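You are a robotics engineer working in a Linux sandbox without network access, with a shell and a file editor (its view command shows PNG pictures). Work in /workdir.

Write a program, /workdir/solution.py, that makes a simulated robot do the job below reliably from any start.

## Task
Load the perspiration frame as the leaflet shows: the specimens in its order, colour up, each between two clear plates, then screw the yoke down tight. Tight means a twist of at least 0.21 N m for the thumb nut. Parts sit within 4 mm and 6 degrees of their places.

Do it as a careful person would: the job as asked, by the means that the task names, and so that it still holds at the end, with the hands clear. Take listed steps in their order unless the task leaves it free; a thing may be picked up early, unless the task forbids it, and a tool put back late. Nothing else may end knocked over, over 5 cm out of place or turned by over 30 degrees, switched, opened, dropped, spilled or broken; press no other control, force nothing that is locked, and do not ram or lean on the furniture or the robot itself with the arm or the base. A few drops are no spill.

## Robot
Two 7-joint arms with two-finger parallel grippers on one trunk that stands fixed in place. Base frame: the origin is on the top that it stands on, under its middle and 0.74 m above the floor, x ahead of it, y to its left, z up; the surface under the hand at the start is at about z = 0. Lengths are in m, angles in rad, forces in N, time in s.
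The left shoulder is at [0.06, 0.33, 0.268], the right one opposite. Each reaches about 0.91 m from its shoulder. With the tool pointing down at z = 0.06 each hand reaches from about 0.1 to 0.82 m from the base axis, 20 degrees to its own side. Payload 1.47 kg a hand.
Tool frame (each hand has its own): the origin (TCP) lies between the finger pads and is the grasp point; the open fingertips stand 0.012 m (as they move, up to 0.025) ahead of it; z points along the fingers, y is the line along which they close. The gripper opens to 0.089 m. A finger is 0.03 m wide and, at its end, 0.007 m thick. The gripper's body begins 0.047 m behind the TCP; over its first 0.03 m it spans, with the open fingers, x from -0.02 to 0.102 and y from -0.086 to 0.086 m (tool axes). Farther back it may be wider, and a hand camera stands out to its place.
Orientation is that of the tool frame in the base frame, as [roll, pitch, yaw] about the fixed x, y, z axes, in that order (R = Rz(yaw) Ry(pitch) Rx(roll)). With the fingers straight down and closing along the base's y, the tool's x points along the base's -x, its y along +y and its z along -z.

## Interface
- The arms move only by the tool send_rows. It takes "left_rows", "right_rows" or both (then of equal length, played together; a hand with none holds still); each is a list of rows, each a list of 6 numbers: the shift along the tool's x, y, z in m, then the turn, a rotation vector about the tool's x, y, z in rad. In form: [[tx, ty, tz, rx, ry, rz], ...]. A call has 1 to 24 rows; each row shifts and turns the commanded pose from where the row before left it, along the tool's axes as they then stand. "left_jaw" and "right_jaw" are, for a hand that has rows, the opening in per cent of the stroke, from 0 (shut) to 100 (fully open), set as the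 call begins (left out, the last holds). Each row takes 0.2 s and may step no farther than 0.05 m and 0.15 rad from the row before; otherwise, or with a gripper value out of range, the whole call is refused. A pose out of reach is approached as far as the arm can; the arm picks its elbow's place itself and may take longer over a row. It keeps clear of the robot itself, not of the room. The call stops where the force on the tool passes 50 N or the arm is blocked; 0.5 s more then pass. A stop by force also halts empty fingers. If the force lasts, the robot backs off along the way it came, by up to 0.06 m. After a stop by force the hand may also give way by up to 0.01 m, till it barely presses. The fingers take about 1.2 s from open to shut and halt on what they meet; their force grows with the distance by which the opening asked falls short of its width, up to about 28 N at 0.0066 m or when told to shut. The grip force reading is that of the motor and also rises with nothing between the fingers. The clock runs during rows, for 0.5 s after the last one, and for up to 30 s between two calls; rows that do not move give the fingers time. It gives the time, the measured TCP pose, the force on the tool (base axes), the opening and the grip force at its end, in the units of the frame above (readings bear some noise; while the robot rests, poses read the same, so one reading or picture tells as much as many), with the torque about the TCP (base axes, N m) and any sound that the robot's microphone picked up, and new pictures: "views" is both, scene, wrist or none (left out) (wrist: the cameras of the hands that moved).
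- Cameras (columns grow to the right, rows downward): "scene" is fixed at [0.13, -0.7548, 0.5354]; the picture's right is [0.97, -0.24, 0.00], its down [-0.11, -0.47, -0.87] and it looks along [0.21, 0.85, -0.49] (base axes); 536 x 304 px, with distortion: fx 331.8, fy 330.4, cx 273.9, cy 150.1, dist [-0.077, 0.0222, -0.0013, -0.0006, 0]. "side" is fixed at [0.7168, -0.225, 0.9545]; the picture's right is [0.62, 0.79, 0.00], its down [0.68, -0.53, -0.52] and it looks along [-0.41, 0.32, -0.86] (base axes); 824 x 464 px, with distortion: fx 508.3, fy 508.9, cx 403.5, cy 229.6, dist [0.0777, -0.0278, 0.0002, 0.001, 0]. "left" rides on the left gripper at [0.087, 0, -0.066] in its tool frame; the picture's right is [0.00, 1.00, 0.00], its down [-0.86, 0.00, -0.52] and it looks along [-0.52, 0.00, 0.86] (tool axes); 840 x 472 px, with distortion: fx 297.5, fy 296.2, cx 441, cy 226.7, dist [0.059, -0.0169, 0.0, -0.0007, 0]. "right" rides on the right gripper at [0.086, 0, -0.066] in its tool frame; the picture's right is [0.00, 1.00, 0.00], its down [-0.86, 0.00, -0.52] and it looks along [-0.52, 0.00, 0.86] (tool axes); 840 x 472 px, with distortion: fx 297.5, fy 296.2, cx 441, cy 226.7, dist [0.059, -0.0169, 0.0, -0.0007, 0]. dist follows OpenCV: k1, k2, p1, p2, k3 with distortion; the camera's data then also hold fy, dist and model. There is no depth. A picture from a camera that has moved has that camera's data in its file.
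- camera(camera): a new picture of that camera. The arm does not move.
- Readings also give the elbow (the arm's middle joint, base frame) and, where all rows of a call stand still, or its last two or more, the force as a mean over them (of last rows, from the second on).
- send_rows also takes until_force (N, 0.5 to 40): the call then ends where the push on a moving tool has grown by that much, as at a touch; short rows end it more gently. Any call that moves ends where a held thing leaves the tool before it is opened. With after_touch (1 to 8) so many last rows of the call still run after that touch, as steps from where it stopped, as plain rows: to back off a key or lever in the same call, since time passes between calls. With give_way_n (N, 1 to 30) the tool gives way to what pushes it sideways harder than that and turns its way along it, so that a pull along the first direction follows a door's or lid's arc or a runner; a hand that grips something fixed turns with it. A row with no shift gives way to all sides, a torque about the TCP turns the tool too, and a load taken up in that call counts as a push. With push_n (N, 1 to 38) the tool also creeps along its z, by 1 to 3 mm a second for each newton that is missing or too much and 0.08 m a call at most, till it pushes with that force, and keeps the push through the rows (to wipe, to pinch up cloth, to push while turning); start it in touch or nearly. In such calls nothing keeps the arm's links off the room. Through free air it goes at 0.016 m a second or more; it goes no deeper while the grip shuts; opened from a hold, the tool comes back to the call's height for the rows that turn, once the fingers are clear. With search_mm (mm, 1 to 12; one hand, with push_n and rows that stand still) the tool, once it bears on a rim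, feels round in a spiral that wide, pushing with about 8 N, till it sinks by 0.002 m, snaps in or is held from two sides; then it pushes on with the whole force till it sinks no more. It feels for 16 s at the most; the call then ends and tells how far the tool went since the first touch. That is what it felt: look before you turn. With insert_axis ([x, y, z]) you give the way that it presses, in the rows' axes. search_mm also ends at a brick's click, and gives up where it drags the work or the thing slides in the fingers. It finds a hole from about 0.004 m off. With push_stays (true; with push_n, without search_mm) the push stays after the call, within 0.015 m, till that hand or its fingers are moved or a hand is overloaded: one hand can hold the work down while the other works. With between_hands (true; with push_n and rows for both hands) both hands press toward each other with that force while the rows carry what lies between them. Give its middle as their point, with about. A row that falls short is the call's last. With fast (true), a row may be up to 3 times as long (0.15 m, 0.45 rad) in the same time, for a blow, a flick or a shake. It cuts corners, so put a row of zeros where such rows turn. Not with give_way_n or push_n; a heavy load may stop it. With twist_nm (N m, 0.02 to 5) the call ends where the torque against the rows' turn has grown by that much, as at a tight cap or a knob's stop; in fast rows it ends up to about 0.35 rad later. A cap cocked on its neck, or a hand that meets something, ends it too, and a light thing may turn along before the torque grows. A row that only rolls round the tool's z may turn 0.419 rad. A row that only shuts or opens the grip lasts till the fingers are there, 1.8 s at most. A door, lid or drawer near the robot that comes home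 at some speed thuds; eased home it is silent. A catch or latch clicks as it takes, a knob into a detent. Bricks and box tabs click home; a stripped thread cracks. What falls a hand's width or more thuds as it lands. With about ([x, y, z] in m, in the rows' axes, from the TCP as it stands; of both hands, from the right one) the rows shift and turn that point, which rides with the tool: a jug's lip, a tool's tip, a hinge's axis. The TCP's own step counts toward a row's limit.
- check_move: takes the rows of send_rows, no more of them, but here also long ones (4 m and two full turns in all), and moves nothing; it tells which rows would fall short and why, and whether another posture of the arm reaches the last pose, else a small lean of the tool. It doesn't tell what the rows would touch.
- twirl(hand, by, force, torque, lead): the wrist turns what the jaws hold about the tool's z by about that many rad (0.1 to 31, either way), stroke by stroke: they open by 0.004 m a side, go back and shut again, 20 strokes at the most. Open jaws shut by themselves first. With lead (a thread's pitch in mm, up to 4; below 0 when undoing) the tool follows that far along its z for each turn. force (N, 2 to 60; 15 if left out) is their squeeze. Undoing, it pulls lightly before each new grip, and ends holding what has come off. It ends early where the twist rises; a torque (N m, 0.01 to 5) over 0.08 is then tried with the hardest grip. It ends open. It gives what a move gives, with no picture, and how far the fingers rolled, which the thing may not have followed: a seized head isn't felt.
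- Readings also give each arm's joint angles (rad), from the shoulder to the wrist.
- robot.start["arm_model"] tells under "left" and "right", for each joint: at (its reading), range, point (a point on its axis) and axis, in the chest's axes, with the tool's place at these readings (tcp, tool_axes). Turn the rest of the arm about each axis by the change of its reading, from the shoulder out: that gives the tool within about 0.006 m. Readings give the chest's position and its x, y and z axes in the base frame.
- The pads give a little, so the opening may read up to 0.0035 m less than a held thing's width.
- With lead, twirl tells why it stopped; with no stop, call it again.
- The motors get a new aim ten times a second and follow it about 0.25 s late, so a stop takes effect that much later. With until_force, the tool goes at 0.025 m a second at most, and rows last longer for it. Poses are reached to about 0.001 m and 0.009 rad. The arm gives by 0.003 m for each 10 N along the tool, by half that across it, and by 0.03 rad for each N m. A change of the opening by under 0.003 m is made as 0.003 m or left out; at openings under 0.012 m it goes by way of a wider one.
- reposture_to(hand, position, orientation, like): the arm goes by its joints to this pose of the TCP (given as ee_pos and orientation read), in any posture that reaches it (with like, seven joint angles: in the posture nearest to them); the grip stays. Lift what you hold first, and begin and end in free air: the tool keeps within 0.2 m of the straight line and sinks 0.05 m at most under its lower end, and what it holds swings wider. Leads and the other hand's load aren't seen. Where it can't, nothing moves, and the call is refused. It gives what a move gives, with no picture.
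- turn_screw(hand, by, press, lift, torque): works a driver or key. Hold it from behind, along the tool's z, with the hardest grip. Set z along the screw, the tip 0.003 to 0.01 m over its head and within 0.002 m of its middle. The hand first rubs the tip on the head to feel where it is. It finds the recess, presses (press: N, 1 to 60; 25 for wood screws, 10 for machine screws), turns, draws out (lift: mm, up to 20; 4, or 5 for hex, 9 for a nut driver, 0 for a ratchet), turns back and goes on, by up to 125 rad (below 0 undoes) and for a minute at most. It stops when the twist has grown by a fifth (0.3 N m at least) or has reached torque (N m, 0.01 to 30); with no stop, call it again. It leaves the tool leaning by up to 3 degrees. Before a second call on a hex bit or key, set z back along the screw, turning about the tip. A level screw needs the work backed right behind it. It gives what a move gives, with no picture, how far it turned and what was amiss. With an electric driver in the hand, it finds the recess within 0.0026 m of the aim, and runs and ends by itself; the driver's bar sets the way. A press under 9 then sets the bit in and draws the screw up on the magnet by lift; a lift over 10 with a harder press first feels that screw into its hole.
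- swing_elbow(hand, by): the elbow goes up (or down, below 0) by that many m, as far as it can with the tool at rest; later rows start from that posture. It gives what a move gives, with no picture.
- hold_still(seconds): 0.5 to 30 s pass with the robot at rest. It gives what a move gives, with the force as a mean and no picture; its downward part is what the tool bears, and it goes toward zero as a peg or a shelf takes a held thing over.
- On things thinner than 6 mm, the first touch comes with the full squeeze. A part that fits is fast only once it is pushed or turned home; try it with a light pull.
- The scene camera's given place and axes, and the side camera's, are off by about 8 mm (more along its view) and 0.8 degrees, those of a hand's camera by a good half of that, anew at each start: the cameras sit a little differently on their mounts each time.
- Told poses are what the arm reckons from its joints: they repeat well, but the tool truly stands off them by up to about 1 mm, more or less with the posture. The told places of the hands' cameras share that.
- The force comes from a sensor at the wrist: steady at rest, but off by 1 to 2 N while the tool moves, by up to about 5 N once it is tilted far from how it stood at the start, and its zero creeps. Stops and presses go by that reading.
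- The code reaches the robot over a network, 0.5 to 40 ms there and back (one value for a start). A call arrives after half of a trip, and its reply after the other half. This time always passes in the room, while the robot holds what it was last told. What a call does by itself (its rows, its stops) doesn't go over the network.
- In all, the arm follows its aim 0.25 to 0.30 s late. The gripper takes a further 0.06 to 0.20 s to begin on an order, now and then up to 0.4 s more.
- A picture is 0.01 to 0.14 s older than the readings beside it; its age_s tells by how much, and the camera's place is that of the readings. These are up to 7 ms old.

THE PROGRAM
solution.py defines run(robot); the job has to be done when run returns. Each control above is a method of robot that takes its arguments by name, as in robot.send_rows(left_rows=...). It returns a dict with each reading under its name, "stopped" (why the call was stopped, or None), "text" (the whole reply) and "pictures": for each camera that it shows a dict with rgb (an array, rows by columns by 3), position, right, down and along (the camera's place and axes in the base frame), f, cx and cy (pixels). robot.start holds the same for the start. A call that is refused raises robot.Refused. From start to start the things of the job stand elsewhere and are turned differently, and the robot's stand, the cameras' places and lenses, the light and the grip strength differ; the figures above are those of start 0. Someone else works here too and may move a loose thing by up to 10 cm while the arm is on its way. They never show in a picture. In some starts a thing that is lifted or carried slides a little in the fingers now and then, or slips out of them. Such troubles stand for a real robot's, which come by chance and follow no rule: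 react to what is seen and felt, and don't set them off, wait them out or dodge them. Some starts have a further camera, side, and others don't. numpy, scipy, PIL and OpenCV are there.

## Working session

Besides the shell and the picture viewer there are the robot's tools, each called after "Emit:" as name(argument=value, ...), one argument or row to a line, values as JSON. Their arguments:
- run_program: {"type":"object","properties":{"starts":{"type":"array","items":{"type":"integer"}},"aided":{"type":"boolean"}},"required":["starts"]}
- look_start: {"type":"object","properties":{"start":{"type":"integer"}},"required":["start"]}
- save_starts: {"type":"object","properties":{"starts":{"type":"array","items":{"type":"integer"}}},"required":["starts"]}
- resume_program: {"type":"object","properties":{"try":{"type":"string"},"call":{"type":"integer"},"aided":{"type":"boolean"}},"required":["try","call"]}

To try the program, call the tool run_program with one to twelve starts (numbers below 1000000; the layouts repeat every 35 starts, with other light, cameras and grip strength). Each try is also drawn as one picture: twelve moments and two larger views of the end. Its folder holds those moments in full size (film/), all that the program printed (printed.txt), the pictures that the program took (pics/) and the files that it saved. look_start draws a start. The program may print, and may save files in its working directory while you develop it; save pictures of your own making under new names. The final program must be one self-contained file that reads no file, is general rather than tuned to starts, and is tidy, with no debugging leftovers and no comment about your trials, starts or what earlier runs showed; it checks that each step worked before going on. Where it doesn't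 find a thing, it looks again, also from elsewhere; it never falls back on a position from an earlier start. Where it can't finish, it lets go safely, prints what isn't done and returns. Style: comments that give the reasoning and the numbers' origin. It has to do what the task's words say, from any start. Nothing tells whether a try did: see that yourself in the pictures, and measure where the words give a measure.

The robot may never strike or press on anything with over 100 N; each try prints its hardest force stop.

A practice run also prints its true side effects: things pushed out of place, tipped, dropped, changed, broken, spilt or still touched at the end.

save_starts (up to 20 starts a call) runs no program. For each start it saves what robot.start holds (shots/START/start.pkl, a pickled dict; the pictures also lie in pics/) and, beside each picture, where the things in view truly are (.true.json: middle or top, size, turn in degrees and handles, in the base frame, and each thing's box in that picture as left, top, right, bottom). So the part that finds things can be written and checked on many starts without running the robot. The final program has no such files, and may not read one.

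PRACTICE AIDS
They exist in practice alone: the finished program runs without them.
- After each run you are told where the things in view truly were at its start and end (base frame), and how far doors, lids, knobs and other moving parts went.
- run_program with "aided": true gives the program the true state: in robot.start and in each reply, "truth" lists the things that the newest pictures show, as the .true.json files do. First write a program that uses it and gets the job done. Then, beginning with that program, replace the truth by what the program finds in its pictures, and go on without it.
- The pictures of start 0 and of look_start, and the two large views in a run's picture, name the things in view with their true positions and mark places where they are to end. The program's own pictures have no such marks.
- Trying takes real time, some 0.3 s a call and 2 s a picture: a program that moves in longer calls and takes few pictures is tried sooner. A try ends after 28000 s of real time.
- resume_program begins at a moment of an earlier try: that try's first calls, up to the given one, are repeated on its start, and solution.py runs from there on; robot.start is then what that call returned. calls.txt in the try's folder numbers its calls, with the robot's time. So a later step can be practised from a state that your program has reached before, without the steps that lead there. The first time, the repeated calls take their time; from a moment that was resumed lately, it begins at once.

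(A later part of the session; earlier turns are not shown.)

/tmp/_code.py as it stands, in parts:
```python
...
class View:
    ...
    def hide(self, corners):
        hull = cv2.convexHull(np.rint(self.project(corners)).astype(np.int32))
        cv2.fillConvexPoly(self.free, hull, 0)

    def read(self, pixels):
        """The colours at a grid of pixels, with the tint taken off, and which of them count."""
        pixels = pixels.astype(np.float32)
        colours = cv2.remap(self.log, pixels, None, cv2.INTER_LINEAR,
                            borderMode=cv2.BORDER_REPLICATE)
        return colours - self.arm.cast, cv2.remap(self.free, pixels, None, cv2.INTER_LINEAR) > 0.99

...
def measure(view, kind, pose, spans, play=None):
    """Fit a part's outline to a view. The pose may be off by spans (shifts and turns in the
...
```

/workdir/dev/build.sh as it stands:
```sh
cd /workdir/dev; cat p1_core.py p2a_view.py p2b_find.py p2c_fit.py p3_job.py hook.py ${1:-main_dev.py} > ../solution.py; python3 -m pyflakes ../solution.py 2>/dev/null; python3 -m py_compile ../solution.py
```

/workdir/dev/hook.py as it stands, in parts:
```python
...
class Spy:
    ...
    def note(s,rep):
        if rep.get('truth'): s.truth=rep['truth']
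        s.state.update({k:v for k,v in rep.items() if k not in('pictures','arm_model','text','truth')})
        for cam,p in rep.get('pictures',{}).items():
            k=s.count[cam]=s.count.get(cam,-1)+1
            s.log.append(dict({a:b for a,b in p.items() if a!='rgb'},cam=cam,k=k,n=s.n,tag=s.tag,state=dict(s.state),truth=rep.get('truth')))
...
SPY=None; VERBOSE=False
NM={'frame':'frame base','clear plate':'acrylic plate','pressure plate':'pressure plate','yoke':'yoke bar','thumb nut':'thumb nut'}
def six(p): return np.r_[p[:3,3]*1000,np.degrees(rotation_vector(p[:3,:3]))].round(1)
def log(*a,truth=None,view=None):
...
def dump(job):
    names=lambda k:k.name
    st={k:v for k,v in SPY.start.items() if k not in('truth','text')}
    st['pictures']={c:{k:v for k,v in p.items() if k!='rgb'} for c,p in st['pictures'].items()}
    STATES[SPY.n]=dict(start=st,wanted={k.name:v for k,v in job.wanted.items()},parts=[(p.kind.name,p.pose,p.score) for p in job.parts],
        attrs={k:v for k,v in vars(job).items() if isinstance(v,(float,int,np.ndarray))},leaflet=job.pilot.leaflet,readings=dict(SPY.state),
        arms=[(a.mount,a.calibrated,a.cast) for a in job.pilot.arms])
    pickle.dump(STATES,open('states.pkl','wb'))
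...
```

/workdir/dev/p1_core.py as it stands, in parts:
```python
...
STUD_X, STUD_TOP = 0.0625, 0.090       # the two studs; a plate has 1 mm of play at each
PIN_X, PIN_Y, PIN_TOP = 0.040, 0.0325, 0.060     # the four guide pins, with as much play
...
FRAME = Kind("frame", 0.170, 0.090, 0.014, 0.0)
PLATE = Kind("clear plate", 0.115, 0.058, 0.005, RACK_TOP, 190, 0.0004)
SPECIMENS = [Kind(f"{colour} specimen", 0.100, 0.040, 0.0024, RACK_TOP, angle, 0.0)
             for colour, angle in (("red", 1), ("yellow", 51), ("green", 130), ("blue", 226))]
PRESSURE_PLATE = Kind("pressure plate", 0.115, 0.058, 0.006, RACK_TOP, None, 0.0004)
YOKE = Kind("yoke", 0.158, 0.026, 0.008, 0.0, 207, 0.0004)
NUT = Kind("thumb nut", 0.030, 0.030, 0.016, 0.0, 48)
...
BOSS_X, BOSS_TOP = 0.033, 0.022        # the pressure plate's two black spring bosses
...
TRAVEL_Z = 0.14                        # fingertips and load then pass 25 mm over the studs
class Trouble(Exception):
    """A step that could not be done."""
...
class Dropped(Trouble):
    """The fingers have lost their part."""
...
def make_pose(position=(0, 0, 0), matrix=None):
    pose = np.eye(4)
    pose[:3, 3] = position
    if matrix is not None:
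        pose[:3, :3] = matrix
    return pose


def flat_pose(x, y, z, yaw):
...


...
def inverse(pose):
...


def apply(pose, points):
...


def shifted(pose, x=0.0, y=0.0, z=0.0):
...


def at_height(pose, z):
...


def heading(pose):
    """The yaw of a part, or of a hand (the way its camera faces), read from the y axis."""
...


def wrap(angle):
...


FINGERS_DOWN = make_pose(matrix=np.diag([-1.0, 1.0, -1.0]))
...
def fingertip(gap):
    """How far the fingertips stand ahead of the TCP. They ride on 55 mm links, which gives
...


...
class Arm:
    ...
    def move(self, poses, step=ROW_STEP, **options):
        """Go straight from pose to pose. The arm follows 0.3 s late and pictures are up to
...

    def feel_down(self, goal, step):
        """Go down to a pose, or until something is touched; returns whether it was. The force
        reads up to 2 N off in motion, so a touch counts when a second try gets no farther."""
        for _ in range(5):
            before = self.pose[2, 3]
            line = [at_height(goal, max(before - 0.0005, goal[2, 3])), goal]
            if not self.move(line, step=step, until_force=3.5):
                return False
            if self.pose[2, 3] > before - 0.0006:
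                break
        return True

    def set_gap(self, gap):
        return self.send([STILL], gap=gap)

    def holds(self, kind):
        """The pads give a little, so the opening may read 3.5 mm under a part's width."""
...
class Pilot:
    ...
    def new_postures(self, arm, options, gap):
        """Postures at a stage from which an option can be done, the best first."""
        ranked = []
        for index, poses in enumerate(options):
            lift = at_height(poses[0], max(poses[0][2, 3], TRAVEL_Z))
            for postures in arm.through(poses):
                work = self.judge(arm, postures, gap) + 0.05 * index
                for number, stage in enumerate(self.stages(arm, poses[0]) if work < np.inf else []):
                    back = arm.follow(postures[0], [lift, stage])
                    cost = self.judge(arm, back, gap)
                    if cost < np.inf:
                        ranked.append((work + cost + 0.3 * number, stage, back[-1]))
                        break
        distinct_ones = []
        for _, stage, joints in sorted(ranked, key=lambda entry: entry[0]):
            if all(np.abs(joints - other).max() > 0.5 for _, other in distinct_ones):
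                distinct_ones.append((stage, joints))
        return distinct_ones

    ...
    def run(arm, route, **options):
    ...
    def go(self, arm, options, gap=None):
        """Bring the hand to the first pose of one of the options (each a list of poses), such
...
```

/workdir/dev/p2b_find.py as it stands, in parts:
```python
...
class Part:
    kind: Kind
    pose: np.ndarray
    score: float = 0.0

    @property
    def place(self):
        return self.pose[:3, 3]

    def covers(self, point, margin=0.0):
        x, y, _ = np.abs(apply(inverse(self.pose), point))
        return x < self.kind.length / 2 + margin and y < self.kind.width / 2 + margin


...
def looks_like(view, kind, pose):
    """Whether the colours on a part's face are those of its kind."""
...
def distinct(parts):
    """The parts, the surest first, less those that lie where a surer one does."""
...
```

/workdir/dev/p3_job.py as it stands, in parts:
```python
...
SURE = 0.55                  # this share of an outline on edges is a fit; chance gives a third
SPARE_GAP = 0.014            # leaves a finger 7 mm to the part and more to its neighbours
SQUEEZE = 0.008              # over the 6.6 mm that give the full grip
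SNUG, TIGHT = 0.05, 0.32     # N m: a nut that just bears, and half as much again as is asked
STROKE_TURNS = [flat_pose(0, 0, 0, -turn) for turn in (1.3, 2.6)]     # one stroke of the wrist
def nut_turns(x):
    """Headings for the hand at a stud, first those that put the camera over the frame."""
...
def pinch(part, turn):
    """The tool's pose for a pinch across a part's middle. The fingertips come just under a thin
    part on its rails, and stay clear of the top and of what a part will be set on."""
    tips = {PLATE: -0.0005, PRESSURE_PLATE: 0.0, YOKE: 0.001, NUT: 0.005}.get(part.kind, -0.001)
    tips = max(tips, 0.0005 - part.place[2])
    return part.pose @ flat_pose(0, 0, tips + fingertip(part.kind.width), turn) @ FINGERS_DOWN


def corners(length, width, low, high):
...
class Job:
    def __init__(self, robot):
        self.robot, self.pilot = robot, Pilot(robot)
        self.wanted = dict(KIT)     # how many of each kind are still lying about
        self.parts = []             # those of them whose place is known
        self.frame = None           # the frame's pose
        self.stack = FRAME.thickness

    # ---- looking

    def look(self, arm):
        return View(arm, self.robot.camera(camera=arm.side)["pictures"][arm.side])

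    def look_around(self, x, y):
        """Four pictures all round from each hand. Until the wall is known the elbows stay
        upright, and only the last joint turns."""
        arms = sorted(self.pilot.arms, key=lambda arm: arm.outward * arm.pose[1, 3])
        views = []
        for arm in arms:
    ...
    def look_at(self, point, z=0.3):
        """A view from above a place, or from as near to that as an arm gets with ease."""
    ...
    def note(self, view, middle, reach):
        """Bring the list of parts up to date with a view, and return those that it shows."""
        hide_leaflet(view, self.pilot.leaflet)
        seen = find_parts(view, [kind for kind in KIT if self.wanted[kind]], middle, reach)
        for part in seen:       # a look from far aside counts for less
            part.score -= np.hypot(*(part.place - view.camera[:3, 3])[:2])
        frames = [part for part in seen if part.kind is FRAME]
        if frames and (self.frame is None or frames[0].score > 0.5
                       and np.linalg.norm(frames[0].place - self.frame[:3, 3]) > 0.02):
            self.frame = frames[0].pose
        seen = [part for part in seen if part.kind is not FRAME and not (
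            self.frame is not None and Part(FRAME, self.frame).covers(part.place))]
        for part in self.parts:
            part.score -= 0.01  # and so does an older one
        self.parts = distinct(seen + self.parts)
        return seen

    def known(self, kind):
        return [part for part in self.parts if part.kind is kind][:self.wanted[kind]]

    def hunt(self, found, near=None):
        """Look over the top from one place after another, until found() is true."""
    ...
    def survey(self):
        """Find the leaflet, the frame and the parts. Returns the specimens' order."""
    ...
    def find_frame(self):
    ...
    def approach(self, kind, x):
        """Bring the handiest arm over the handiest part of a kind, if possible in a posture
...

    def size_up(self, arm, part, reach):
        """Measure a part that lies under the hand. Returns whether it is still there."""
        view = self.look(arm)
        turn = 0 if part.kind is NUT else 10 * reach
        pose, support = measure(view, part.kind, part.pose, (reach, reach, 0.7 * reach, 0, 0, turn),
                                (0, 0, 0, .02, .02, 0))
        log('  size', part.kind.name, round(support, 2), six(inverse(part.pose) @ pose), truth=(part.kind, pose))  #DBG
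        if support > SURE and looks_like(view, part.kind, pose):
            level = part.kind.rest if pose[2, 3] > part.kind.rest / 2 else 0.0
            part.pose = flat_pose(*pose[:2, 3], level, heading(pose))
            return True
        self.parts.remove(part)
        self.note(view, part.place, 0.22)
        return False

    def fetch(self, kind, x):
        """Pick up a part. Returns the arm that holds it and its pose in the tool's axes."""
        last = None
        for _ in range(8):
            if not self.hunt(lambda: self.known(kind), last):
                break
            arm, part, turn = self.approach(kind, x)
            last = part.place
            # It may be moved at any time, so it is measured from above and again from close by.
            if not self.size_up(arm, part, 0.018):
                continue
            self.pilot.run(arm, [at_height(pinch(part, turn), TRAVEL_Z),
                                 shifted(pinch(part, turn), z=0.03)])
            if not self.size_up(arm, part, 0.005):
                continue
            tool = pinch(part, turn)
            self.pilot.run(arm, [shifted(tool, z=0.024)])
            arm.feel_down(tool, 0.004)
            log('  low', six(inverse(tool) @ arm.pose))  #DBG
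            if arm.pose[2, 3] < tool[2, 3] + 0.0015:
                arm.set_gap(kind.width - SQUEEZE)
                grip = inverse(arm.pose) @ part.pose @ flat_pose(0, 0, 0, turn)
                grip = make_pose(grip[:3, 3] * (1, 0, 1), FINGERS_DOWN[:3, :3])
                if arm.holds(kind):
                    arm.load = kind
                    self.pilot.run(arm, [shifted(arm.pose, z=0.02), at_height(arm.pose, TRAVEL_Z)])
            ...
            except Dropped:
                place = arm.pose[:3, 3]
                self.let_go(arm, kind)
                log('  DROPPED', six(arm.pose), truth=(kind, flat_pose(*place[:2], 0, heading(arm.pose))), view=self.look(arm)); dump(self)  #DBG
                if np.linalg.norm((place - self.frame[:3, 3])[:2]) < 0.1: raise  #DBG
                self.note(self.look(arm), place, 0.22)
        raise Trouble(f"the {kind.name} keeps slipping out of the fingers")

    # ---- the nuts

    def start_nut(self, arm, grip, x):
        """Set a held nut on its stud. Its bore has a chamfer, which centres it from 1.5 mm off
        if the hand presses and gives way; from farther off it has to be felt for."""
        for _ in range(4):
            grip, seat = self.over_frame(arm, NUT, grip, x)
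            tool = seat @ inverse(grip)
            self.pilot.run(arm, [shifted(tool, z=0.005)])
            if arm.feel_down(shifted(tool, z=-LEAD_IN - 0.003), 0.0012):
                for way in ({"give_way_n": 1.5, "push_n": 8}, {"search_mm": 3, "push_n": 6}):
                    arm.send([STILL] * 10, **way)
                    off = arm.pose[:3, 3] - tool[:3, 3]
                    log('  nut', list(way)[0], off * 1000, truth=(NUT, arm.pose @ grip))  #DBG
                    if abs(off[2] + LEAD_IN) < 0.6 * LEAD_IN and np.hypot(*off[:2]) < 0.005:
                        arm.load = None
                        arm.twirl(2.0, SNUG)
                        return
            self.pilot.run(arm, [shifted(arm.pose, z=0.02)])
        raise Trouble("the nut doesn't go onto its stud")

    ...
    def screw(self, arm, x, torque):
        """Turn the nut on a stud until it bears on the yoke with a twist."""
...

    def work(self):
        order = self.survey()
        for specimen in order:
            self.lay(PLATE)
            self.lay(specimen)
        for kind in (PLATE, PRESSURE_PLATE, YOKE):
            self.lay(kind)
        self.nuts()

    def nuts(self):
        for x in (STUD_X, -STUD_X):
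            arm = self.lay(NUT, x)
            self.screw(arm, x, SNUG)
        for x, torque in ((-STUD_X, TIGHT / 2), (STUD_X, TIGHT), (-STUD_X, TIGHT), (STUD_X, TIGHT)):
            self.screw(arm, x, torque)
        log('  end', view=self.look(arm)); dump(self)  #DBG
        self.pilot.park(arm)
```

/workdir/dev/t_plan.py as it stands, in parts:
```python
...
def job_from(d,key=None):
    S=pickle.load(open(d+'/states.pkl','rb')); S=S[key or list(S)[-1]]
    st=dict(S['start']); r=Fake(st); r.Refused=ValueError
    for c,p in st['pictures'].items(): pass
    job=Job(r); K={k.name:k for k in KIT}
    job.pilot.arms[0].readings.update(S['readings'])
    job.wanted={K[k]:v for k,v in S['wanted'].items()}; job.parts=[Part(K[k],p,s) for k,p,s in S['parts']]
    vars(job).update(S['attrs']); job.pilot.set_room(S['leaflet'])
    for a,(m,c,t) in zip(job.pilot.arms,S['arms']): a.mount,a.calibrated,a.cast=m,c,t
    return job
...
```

```bash
cd /workdir; cp -r dev /tmp/dev_bak_1; python3 - <<'E'
p='dev/p1_core.py'; s=open(p).read()
a=s.index('    def feel_down'); b=s.index('    def set_gap')
s=s[:a]+'''    def feel_down(self, goal, step, up=(0, 0, 1)):
        """Go down to a pose, or until something is touched; returns whether it was. The force
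        reads up to 2 N off in motion, so a touch counts when a second try gets no farther."""
        height = lambda: (self.pose - goal)[:3, 3] @ up
        for _ in range(5):
            before = height()
            line = [shifted(goal, *np.multiply(up, max(before - 0.0005, 0))), goal]
            if not self.move(line, step=step, until_force=3.5):
                return False
            if height() > before - 0.0006:
                break
        return True

'''+s[b:]
s=s.replace("ranked.append((work + cost + 0.3 * number, stage, back[-1]))","""cost += work + 0.3 * number + 0.15 * np.abs(back[-1] - arm.joints)[:6].sum()
                        ranked.append((cost, stage, back[-1]))""")
open(p,'w').write(s)

p='dev/p2b_find.py'; s=open(p).read()
s=s.replace('''    score: float = 0.0

    @property''','''    score: float = 0.0
    fallen: bool = False        # then it may lie at any height, and tilted

    @property''')
open(p,'w').write(s)

p='dev/p3_job.py'; s=open(p).read()
s=s.replace('''    tips = max(tips, 0.0005 - part.place[2])
''','''    tips = max(tips, 0.0005 - part.place[2])
''')
s=s.replace('''        self.frame = None           # the frame's pose
        self.stack = FRAME.thickness
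''','''        self.frame = None           # the frame's pose
        self.laid = []              # the kinds in it, from the bottom up
        self.homes = {}             # for each place in the stack, the pose its part came from

    def level(self, count):
        """The height of the stack's first so many parts."""
        return FRAME.thickness + sum(BOSS_TOP if kind is PRESSURE_PLATE else kind.thickness
                                     for kind in self.laid[:count])

    @property
    def stack(self):
        return self.level(len(self.laid))
''')
s=s.replace('''        self.parts = distinct(seen + self.parts)
''','''        self.parts = distinct(seen + self.parts)
''')
s=s.replace('''        return [part for part in self.parts if part.kind is kind][:self.wanted[kind]]
''','''        parts = [part for part in self.parts if part.kind is kind]
        return [part for part in parts if part.fallen] or parts[:self.wanted[kind]]
''')
a=s.index('    def size_up'); b=s.index('    # ---- the nuts')
s=s[:a]+'''    def size_up(self, arm, part, reach):
        """Measure a part that lies under the hand. Returns whether it is still there."""
        view = self.look(arm)
        if part.fallen:
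            reach = 0.004
        turn, tilt = 0 if part.kind is NUT else 10 * reach, 0.06 if part.fallen else 0.02
        pose, support = measure(view, part.kind, part.pose, (reach, reach, 0.7 * reach, 0, 0, turn),
                                (0, 0, 0, tilt, tilt, 0))
        log('  size', part.kind.name, round(support, 2), six(inverse(part.pose) @ pose), truth=(part.kind, pose))  #DBG
        if part.fallen and part.kind is PLATE and self.on_stack(part.pose):
            return True         # its edges can't be told from those of the plates under it
        if support > SURE and looks_like(view, part.kind, pose):
            level = part.kind.rest if pose[2, 3] > part.kind.rest / 2 else 0.0
            part.pose = pose if part.fallen else flat_pose(*pose[:2, 3], level, heading(pose))
            return True
        self.parts.remove(part)
        self.note(view, part.place, 0.22)
        return False

    def on_stack(self, pose):
        x, y, z = apply(inverse(self.frame), pose[:3, 3])
        return np.hypot(x, y) < 0.015 and abs(z - self.stack) < 0.003 and pose[2, 2] > 0.998

    def pick(self, arm, part, turn):
        """Pinch a part from just above and lift it. Returns its pose in the tool's axes, or
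        None. The fingertips reach down as they close, so where they may have to graze what a
        fallen part lies on, that is felt for first."""
        kind, tool, up = part.kind, pinch(part, turn), part.pose[:3, 2]
        raised = lambda pose, height: shifted(pose, *height * up)
        closing = fingertip(kind.width) - fingertip(arm.gap)
        self.pilot.run(arm, [raised(tool, 0.024)])
        touched = arm.feel_down(tool, 0.004, up)
        if part.fallen and not touched:
            arm.feel_down(raised(tool, -closing), 0.001, up)
            arm.move([raised(arm.target, closing)])
        log('  low', six(inverse(tool) @ arm.pose))  #DBG
        if not touched or (arm.pose - tool)[:3, 3] @ up < 0.0015:
            arm.set_gap(kind.width - SQUEEZE)
            grip = inverse(arm.pose) @ part.pose
            if arm.holds(kind):
                arm.load = kind
                self.lift(arm)
                if arm.holds(kind):
                    return make_pose(grip[:3, 3] * (1, 0, 1), FINGERS_DOWN[:3, :3])
        log('  pick failed', arm.gap)  #DBG
        self.let_go(arm, kind)
        return None

    def lift(self, arm):
        """Straight up; slowly where a part may rub on the frame's posts."""
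        if np.linalg.norm((arm.pose - self.frame)[:2, 3]) < FRAME.length and arm.load:
            arm.move([at_height(arm.target, TRAVEL_Z)], step=0.005, until_force=12)
        self.pilot.run(arm, [shifted(arm.target, z=0.02 * (arm.pose[2, 3] < TRAVEL_Z - 0.02)),
                             at_height(arm.target, max(TRAVEL_Z, arm.pose[2, 3]))])

    def fetch(self, kind, x):
        """Pick up a part. Returns the arm that holds it and its pose in the tool's axes."""
        last = None
        for _ in range(8):
            if not self.hunt(lambda: self.known(kind), last):
                break
            arm, part, turn = self.approach(kind, x)
            last = part.place
            # It may be moved at any time, so it is measured from above and again from close by.
            if not self.size_up(arm, part, 0.018):
                continue
            self.pilot.run(arm, [at_height(pinch(part, turn), TRAVEL_Z),
                                 shifted(pinch(part, turn), z=0.03)])
            if not self.size_up(arm, part, 0.005):
                self.lift(arm)
                continue
            self.parts.remove(part)
            if not part.fallen:
                self.homes[len(self.laid)] = part.pose
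            grip = self.pick(arm, part, turn)
            if grip is not None:
                return arm, grip
            if part.fallen:
                self.find_fallen(kind, part.place)
            else:
                self.note(self.look(arm), part.place, 0.22)
        raise Trouble(f"a {kind.name} can't be found and picked up")

    def let_go(self, arm, kind):
        arm.load = None
        arm.set_gap(kind.width + SPARE_GAP)
        self.lift(arm)

    # ---- setting down

    def held(self, view, kind, grip):
        """A part's pose in the fingers, or None. Edges behind it can pass for its own, so it
        is taken to have slid only if that fits clearly better."""
        turn = 0 if kind is NUT else 0.01
        pose, support = measure(view, kind, view.tool @ grip, (.003, 0, 0, 0, 0, 0),
                                (0, .001, .0007, .005, .005, turn))
        slid, better = measure(view, kind, view.tool @ grip, (.012, 0, .004, 0, 20 * turn, 0),
                               (0, .002, 0, .01, .02, 2 * turn))
        log('  aim', round(support, 2), six(inverse(view.tool @ grip) @ pose), round(better, 2), six(inverse(view.tool @ grip) @ slid), truth=(kind, slid if better > support + 0.15 else pose))  #DBG
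        if better > support + 0.15:
            pose, support = slid, better
        view.hide(apply(pose, corners(kind.length + 0.004, kind.width + 0.004, 0,
                                      kind.thickness + 0.002)))
        return inverse(view.tool) @ pose if support > 0.8 * SURE else None

    def check_frame(self, view):
        """Measure the frame anew. Returns whether it is still about where it was."""
        top = min(self.stack, PIN_TOP - 0.005)
        view.hide(apply(self.frame, corners(PLATE.length + 0.002, PLATE.width + 0.002, top, top)))
        if YOKE in self.laid:
            view.hide(apply(self.frame, corners(YOKE.length, YOKE.width + 0.002,
                                                self.stack - YOKE.thickness, self.stack)))
        frame, support = measure(view, FRAME, self.frame, (.006, .006, 0, 0, 0, .04))
        log('  frame', round(support, 2), six(inverse(self.frame) @ frame)[[0, 1, 5]], truth=(FRAME, frame))  #DBG
        if support > SURE:
            self.frame = frame
        return support > SURE

    def over_frame(self, arm, kind, grip, x):
        """Carry a part over its place. It and the frame are measured in one picture there, so
        that what is left of the camera's error cancels. Returns the part's pose in the tool's
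        axes, and its seat."""
        for _ in range(4):
            if kind is NUT:     # with the camera over the frame, and room to turn the wrist
                seats = [flat_pose(x, 0, STUD_TOP, turn) for turn in nut_turns(x)]
                plans = [(seat, stroke) for stroke in (STROKE_TURNS, []) for seat in seats]
            else:
                plans = [(flat_pose(x, 0, self.stack, turn), []) for turn in (0, np.pi)]
            hover = STUD_TOP + (0.02 if kind is NUT else 0.012)
            options = [[self.frame @ pose @ inverse(grip)
                        for pose in [at_height(seat, hover), seat] + [seat @ t for t in stroke]]
                       for seat, stroke in plans]
            seat = plans[self.go(arm, options)][0]
            if not arm.holds(kind):
                raise Dropped(f"the {kind.name} is no longer in the fingers")
            view = self.look(arm)
            held = self.held(view, kind, grip)
            grip = grip if held is None else held
            if self.check_frame(view):
                return grip, self.frame @ seat
            self.find_frame()
        raise Trouble("the frame can't be measured")

    def ease_down(self, arm, grip, seat, rims):
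        """Lower a held part onto its seat; returns whether it got there. Past the rims (the
        tops of studs and pins) it goes in steps of 1.2 mm, which build up 4 N at the most, and
        the force is read at rest, where it is good to 0.3 N. The posts' tapered tips push the
        part the way it has to go."""
        line, z, floor = seat, STUD_TOP + 0.003, seat[2, 3]
        self.pilot.run(arm, [at_height(line, z) @ inverse(grip)], step=0.01)
        rest = arm.force, arm.torque
        for _ in range(70):
            ahead = [z - rim - 0.002 for rim in (*rims, floor + 0.001) if z > rim - 0.005]
            step = np.clip(min(ahead, default=0), 0.0012, 0.006)
            push, twist = (seat[:3, :3].T @ (now - then)
                           for now, then in zip((arm.force, arm.torque), rest))
            aside = np.array([push[0], push[1], twist[2] / STUD_X])
            size, borne = np.linalg.norm(aside), push[2] > 1.5
            if size > 1 or borne: log('    z %.1f' % (1000 * z), push, twist, six(inverse(seat) @ line)[[0, 1, 5]])  #DBG
            if borne and z < floor + 0.0025 and size < push[2]:
                return True
            if size > max(1.0, 0.5 * push[2]):
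                shift = 0.0005 * aside / size
                line = line @ flat_pose(*shift[:2], 0, shift[2] / STUD_X)
                z -= 0 if borne or size > 2.5 else 0.0012
            elif borne:         # square on top of a post; the torque tells on which side
                away = (np.sign(twist[1]), 0) if z > PIN_TOP + 0.005 else (0, -np.sign(twist[0]))
                line, z = line @ make_pose((*0.0008 * np.array(away), 0)), z + 0.0024
            else:
                z -= step
            if z < floor - 0.004 or np.linalg.norm((line - seat)[:2, 3]) > 0.0035:
                break
            arm.move([at_height(line, z) @ inverse(grip)], until_force=8)
        log('  NOTE not seated', z - floor, six(inverse(seat) @ line))  #DBG
        return False

    def seat(self, arm, kind, grip):
        """Set a held part on the stack, and let go."""
        rims = [] if kind in SPECIMENS else [STUD_TOP] if kind is YOKE else [STUD_TOP, PIN_TOP]
        for _ in range(4):
            grip, seat = self.over_frame(arm, kind, grip, 0)
            if self.ease_down(arm, grip, seat, rims):
                log('  lowered', six(inverse(seat) @ arm.pose @ grip))  #DBG
                self.let_go(arm, kind)
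                return
            self.lift(arm)
        raise Trouble(f"the {kind.name} doesn't go into the frame")

    def put_back(self, arm, kind, grip):
        """Set a held part down where it first lay."""
        home = self.homes[len(self.laid)]
        tools = [home @ flat_pose(0, 0, 0, turn) @ inverse(grip) for turn in (0, np.pi)]
        tool = tools[self.go(arm, [[at_height(tool, TRAVEL_Z), tool] for tool in tools])]
        self.pilot.run(arm, [shifted(tool, z=0.02)])
        arm.feel_down(shifted(tool, z=-0.003), 0.002)
        self.let_go(arm, kind)
        self.parts.insert(0, Part(kind, home, 1.0))

    # ---- checking and mending

    def unlay(self, pose=None):
        """Count the top part of the stack as one that has to be picked up again."""
        kind = self.laid.pop()
        self.wanted[kind] += 1
        pose = self.frame @ make_pose((0, 0, self.stack)) if pose is None else pose
        self.parts.insert(0, Part(kind, pose, 2.0, fallen=True))

    def inspect(self, arm):
        """See that the top specimen lies in its place, under a plate or not. If it doesn't,
        clear the way to it. The posts hold all other parts to within 1 mm."""
        count = max((n for n, kind in enumerate(self.laid) if kind in SPECIMENS), default=None)
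        if count is None or PRESSURE_PLATE in self.laid:
            return
        view = self.look(arm)
        place = self.frame @ make_pose((0, 0, self.level(count)))
        pose, support = measure(view, self.laid[count], place, (.012, .011, 0, 0, 0, .2),
                                (0, 0, .001, 0, 0, 0))
        if self.check_frame(view):
            place = self.frame @ make_pose((0, 0, self.level(count)))
        off = np.linalg.norm((pose - place)[:2, 3]), abs(wrap(heading(pose) - heading(place)))
        log('  inspect', round(support, 2), six(inverse(place) @ pose), truth=(self.laid[count], pose))  #DBG
        if support > SURE and (off[0] > 0.003 or off[1] > np.radians(4)):
            log('  RECOVER specimen is off')  #DBG
            if len(self.laid) > count + 1:
                self.unlay()
                arm, grip = self.fetch(PLATE, 0)
                self.put_back(arm, PLATE, grip)
            self.unlay(pose)

    def find_fallen(self, kind, place):
        """Find a part that has slipped out of the fingers over a place."""
        views = [self.look_at(place, z) for z in (0.26, 0.2)]
        log('  RECOVER', [t for t in SPY.truth or [] if t['name'] == NM.get(kind.name, 'webbing specimen') and np.hypot(*(t['centre'][:2] - place[:2])) < 0.15]); dump(self)  #DBG
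        seat = self.frame @ make_pose((0, 0, self.stack))
        if np.linalg.norm((place - seat[:3, 3])[:2]) < 0.05:
            pose, support = measure(views[-1], kind, seat, (.012, .011, 0, 0, 0, .2), (0, 0, .001, 0, 0, 0))
            log('  in frame', round(support, 2), six(inverse(seat) @ pose), truth=(kind, pose))  #DBG
            if kind is PLATE or support > SURE:
                self.parts.insert(0, Part(kind, seat if kind is PLATE else pose, 2.0, fallen=True))
                return
        self.note(views[0], place, 0.22)

    def lay(self, kind, x=0.0):
        """Fetch a part and put it in its place: on the stack, or a nut on the stud at x."""
        log('LAY', kind.name)  #DBG
        arm, grip = self.fetch(kind, x)
        if kind is NUT:
            self.start_nut(arm, grip, x)
            self.wanted[kind] -= 1
            return arm
        self.seat(arm, kind, grip)
        log('  laid', truth=(kind, self.frame @ make_pose((0, 0, self.stack))), view=self.look(arm))  #DBG
        self.laid.append(kind)
        self.wanted[kind] -= 1
        self.inspect(arm)
        dump(self)  #DBG
        return arm

    def persist(self, step):
        """Do a step; whenever a part slips out of the fingers, find it and begin again."""
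        for _ in range(5):
            try:
                return step()
            except Dropped as loss:
                print(loss)
                arm = next(arm for arm in self.pilot.arms if arm.load)
                kind, place = arm.load, arm.pose[:3, 3]
                log('  DROPPED', kind.name, six(arm.pose)); dump(self)  #DBG
                self.let_go(arm, kind)
                self.find_fallen(kind, place)
        raise Trouble("the parts keep slipping out of the fingers")

'''+s[b:]
a=s.index('    def work(self)'); b=s.index("        for x, torque in ((-STUD_X")
s=s[:a]+'''    def work(self):
        self.plan = [kind for specimen in self.survey() for kind in (PLATE, specimen)]
        self.plan += [PLATE, PRESSURE_PLATE, YOKE]
        self.load()
        self.nuts()

    def load(self):
        for _ in range(2 * len(self.plan)):
            if self.laid == self.plan:
                return
            self.persist(lambda: self.lay(self.plan[len(self.laid)]))
        raise Trouble("the stack doesn't stay as it is laid")

    def nuts(self):
        for x in (STUD_X, -STUD_X):
            arm = self.persist(lambda: self.lay(NUT, x))
            self.screw(arm, x, SNUG)
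            dump(self)  #DBG
'''+s[b:]
s=s.replace("self.pilot.run(arm, [shifted(arm.pose, z=0.02)])\n        raise Trouble(\"the nut","self.pilot.run(arm, [shifted(arm.pose, z=0.02)])\n        raise Trouble(\"the nut")
open(p,'w').write(s)

p='dev/hook.py'; s=open(p).read()
s=s.replace("parts=[(p.kind.name,p.pose,p.score) for p in job.parts],","parts=[(p.kind.name,p.pose,p.score,p.fallen) for p in job.parts],laid=[k.name for k in job.laid],plan=[k.name for k in getattr(job,'plan',[])],homes=job.homes,loads=[a.load and a.load.name for a in job.pilot.arms],")
s=s.replace("job.parts=[Part(K[k],p,s) for k,p,s in S['parts']]","job.parts=[Part(K[k],*r) for k,*r in S['parts']]\n    job.laid=[K[k] for k in S['laid']]; job.plan=[K[k] for k in S['plan']]; job.homes=S['homes']\n    for a,l in zip(job.pilot.arms,S['loads']): a.load=K.get(l); a.target=a.pose")
open(p,'w').write(s)
p='dev/t_plan.py'; s=open(p).read()
s=s.replace("job.parts=[Part(K[k],p,s) for k,p,s in S['parts']]","job.parts=[Part(K[k],*r) for k,*r in S['parts']]\n    job.laid=[K[k] for k in S.get('laid',[])]; job.plan=[K[k] for k in S.get('plan',[])]; job.homes=S.get('homes'); S['attrs'].pop('stack',0)")
open(p,'w').write(s)
E
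sh dev/build.sh; grep -n "distinct(" dev/p3_job.py
```

```text
98:        self.parts = distinct(seen + self.parts)
```

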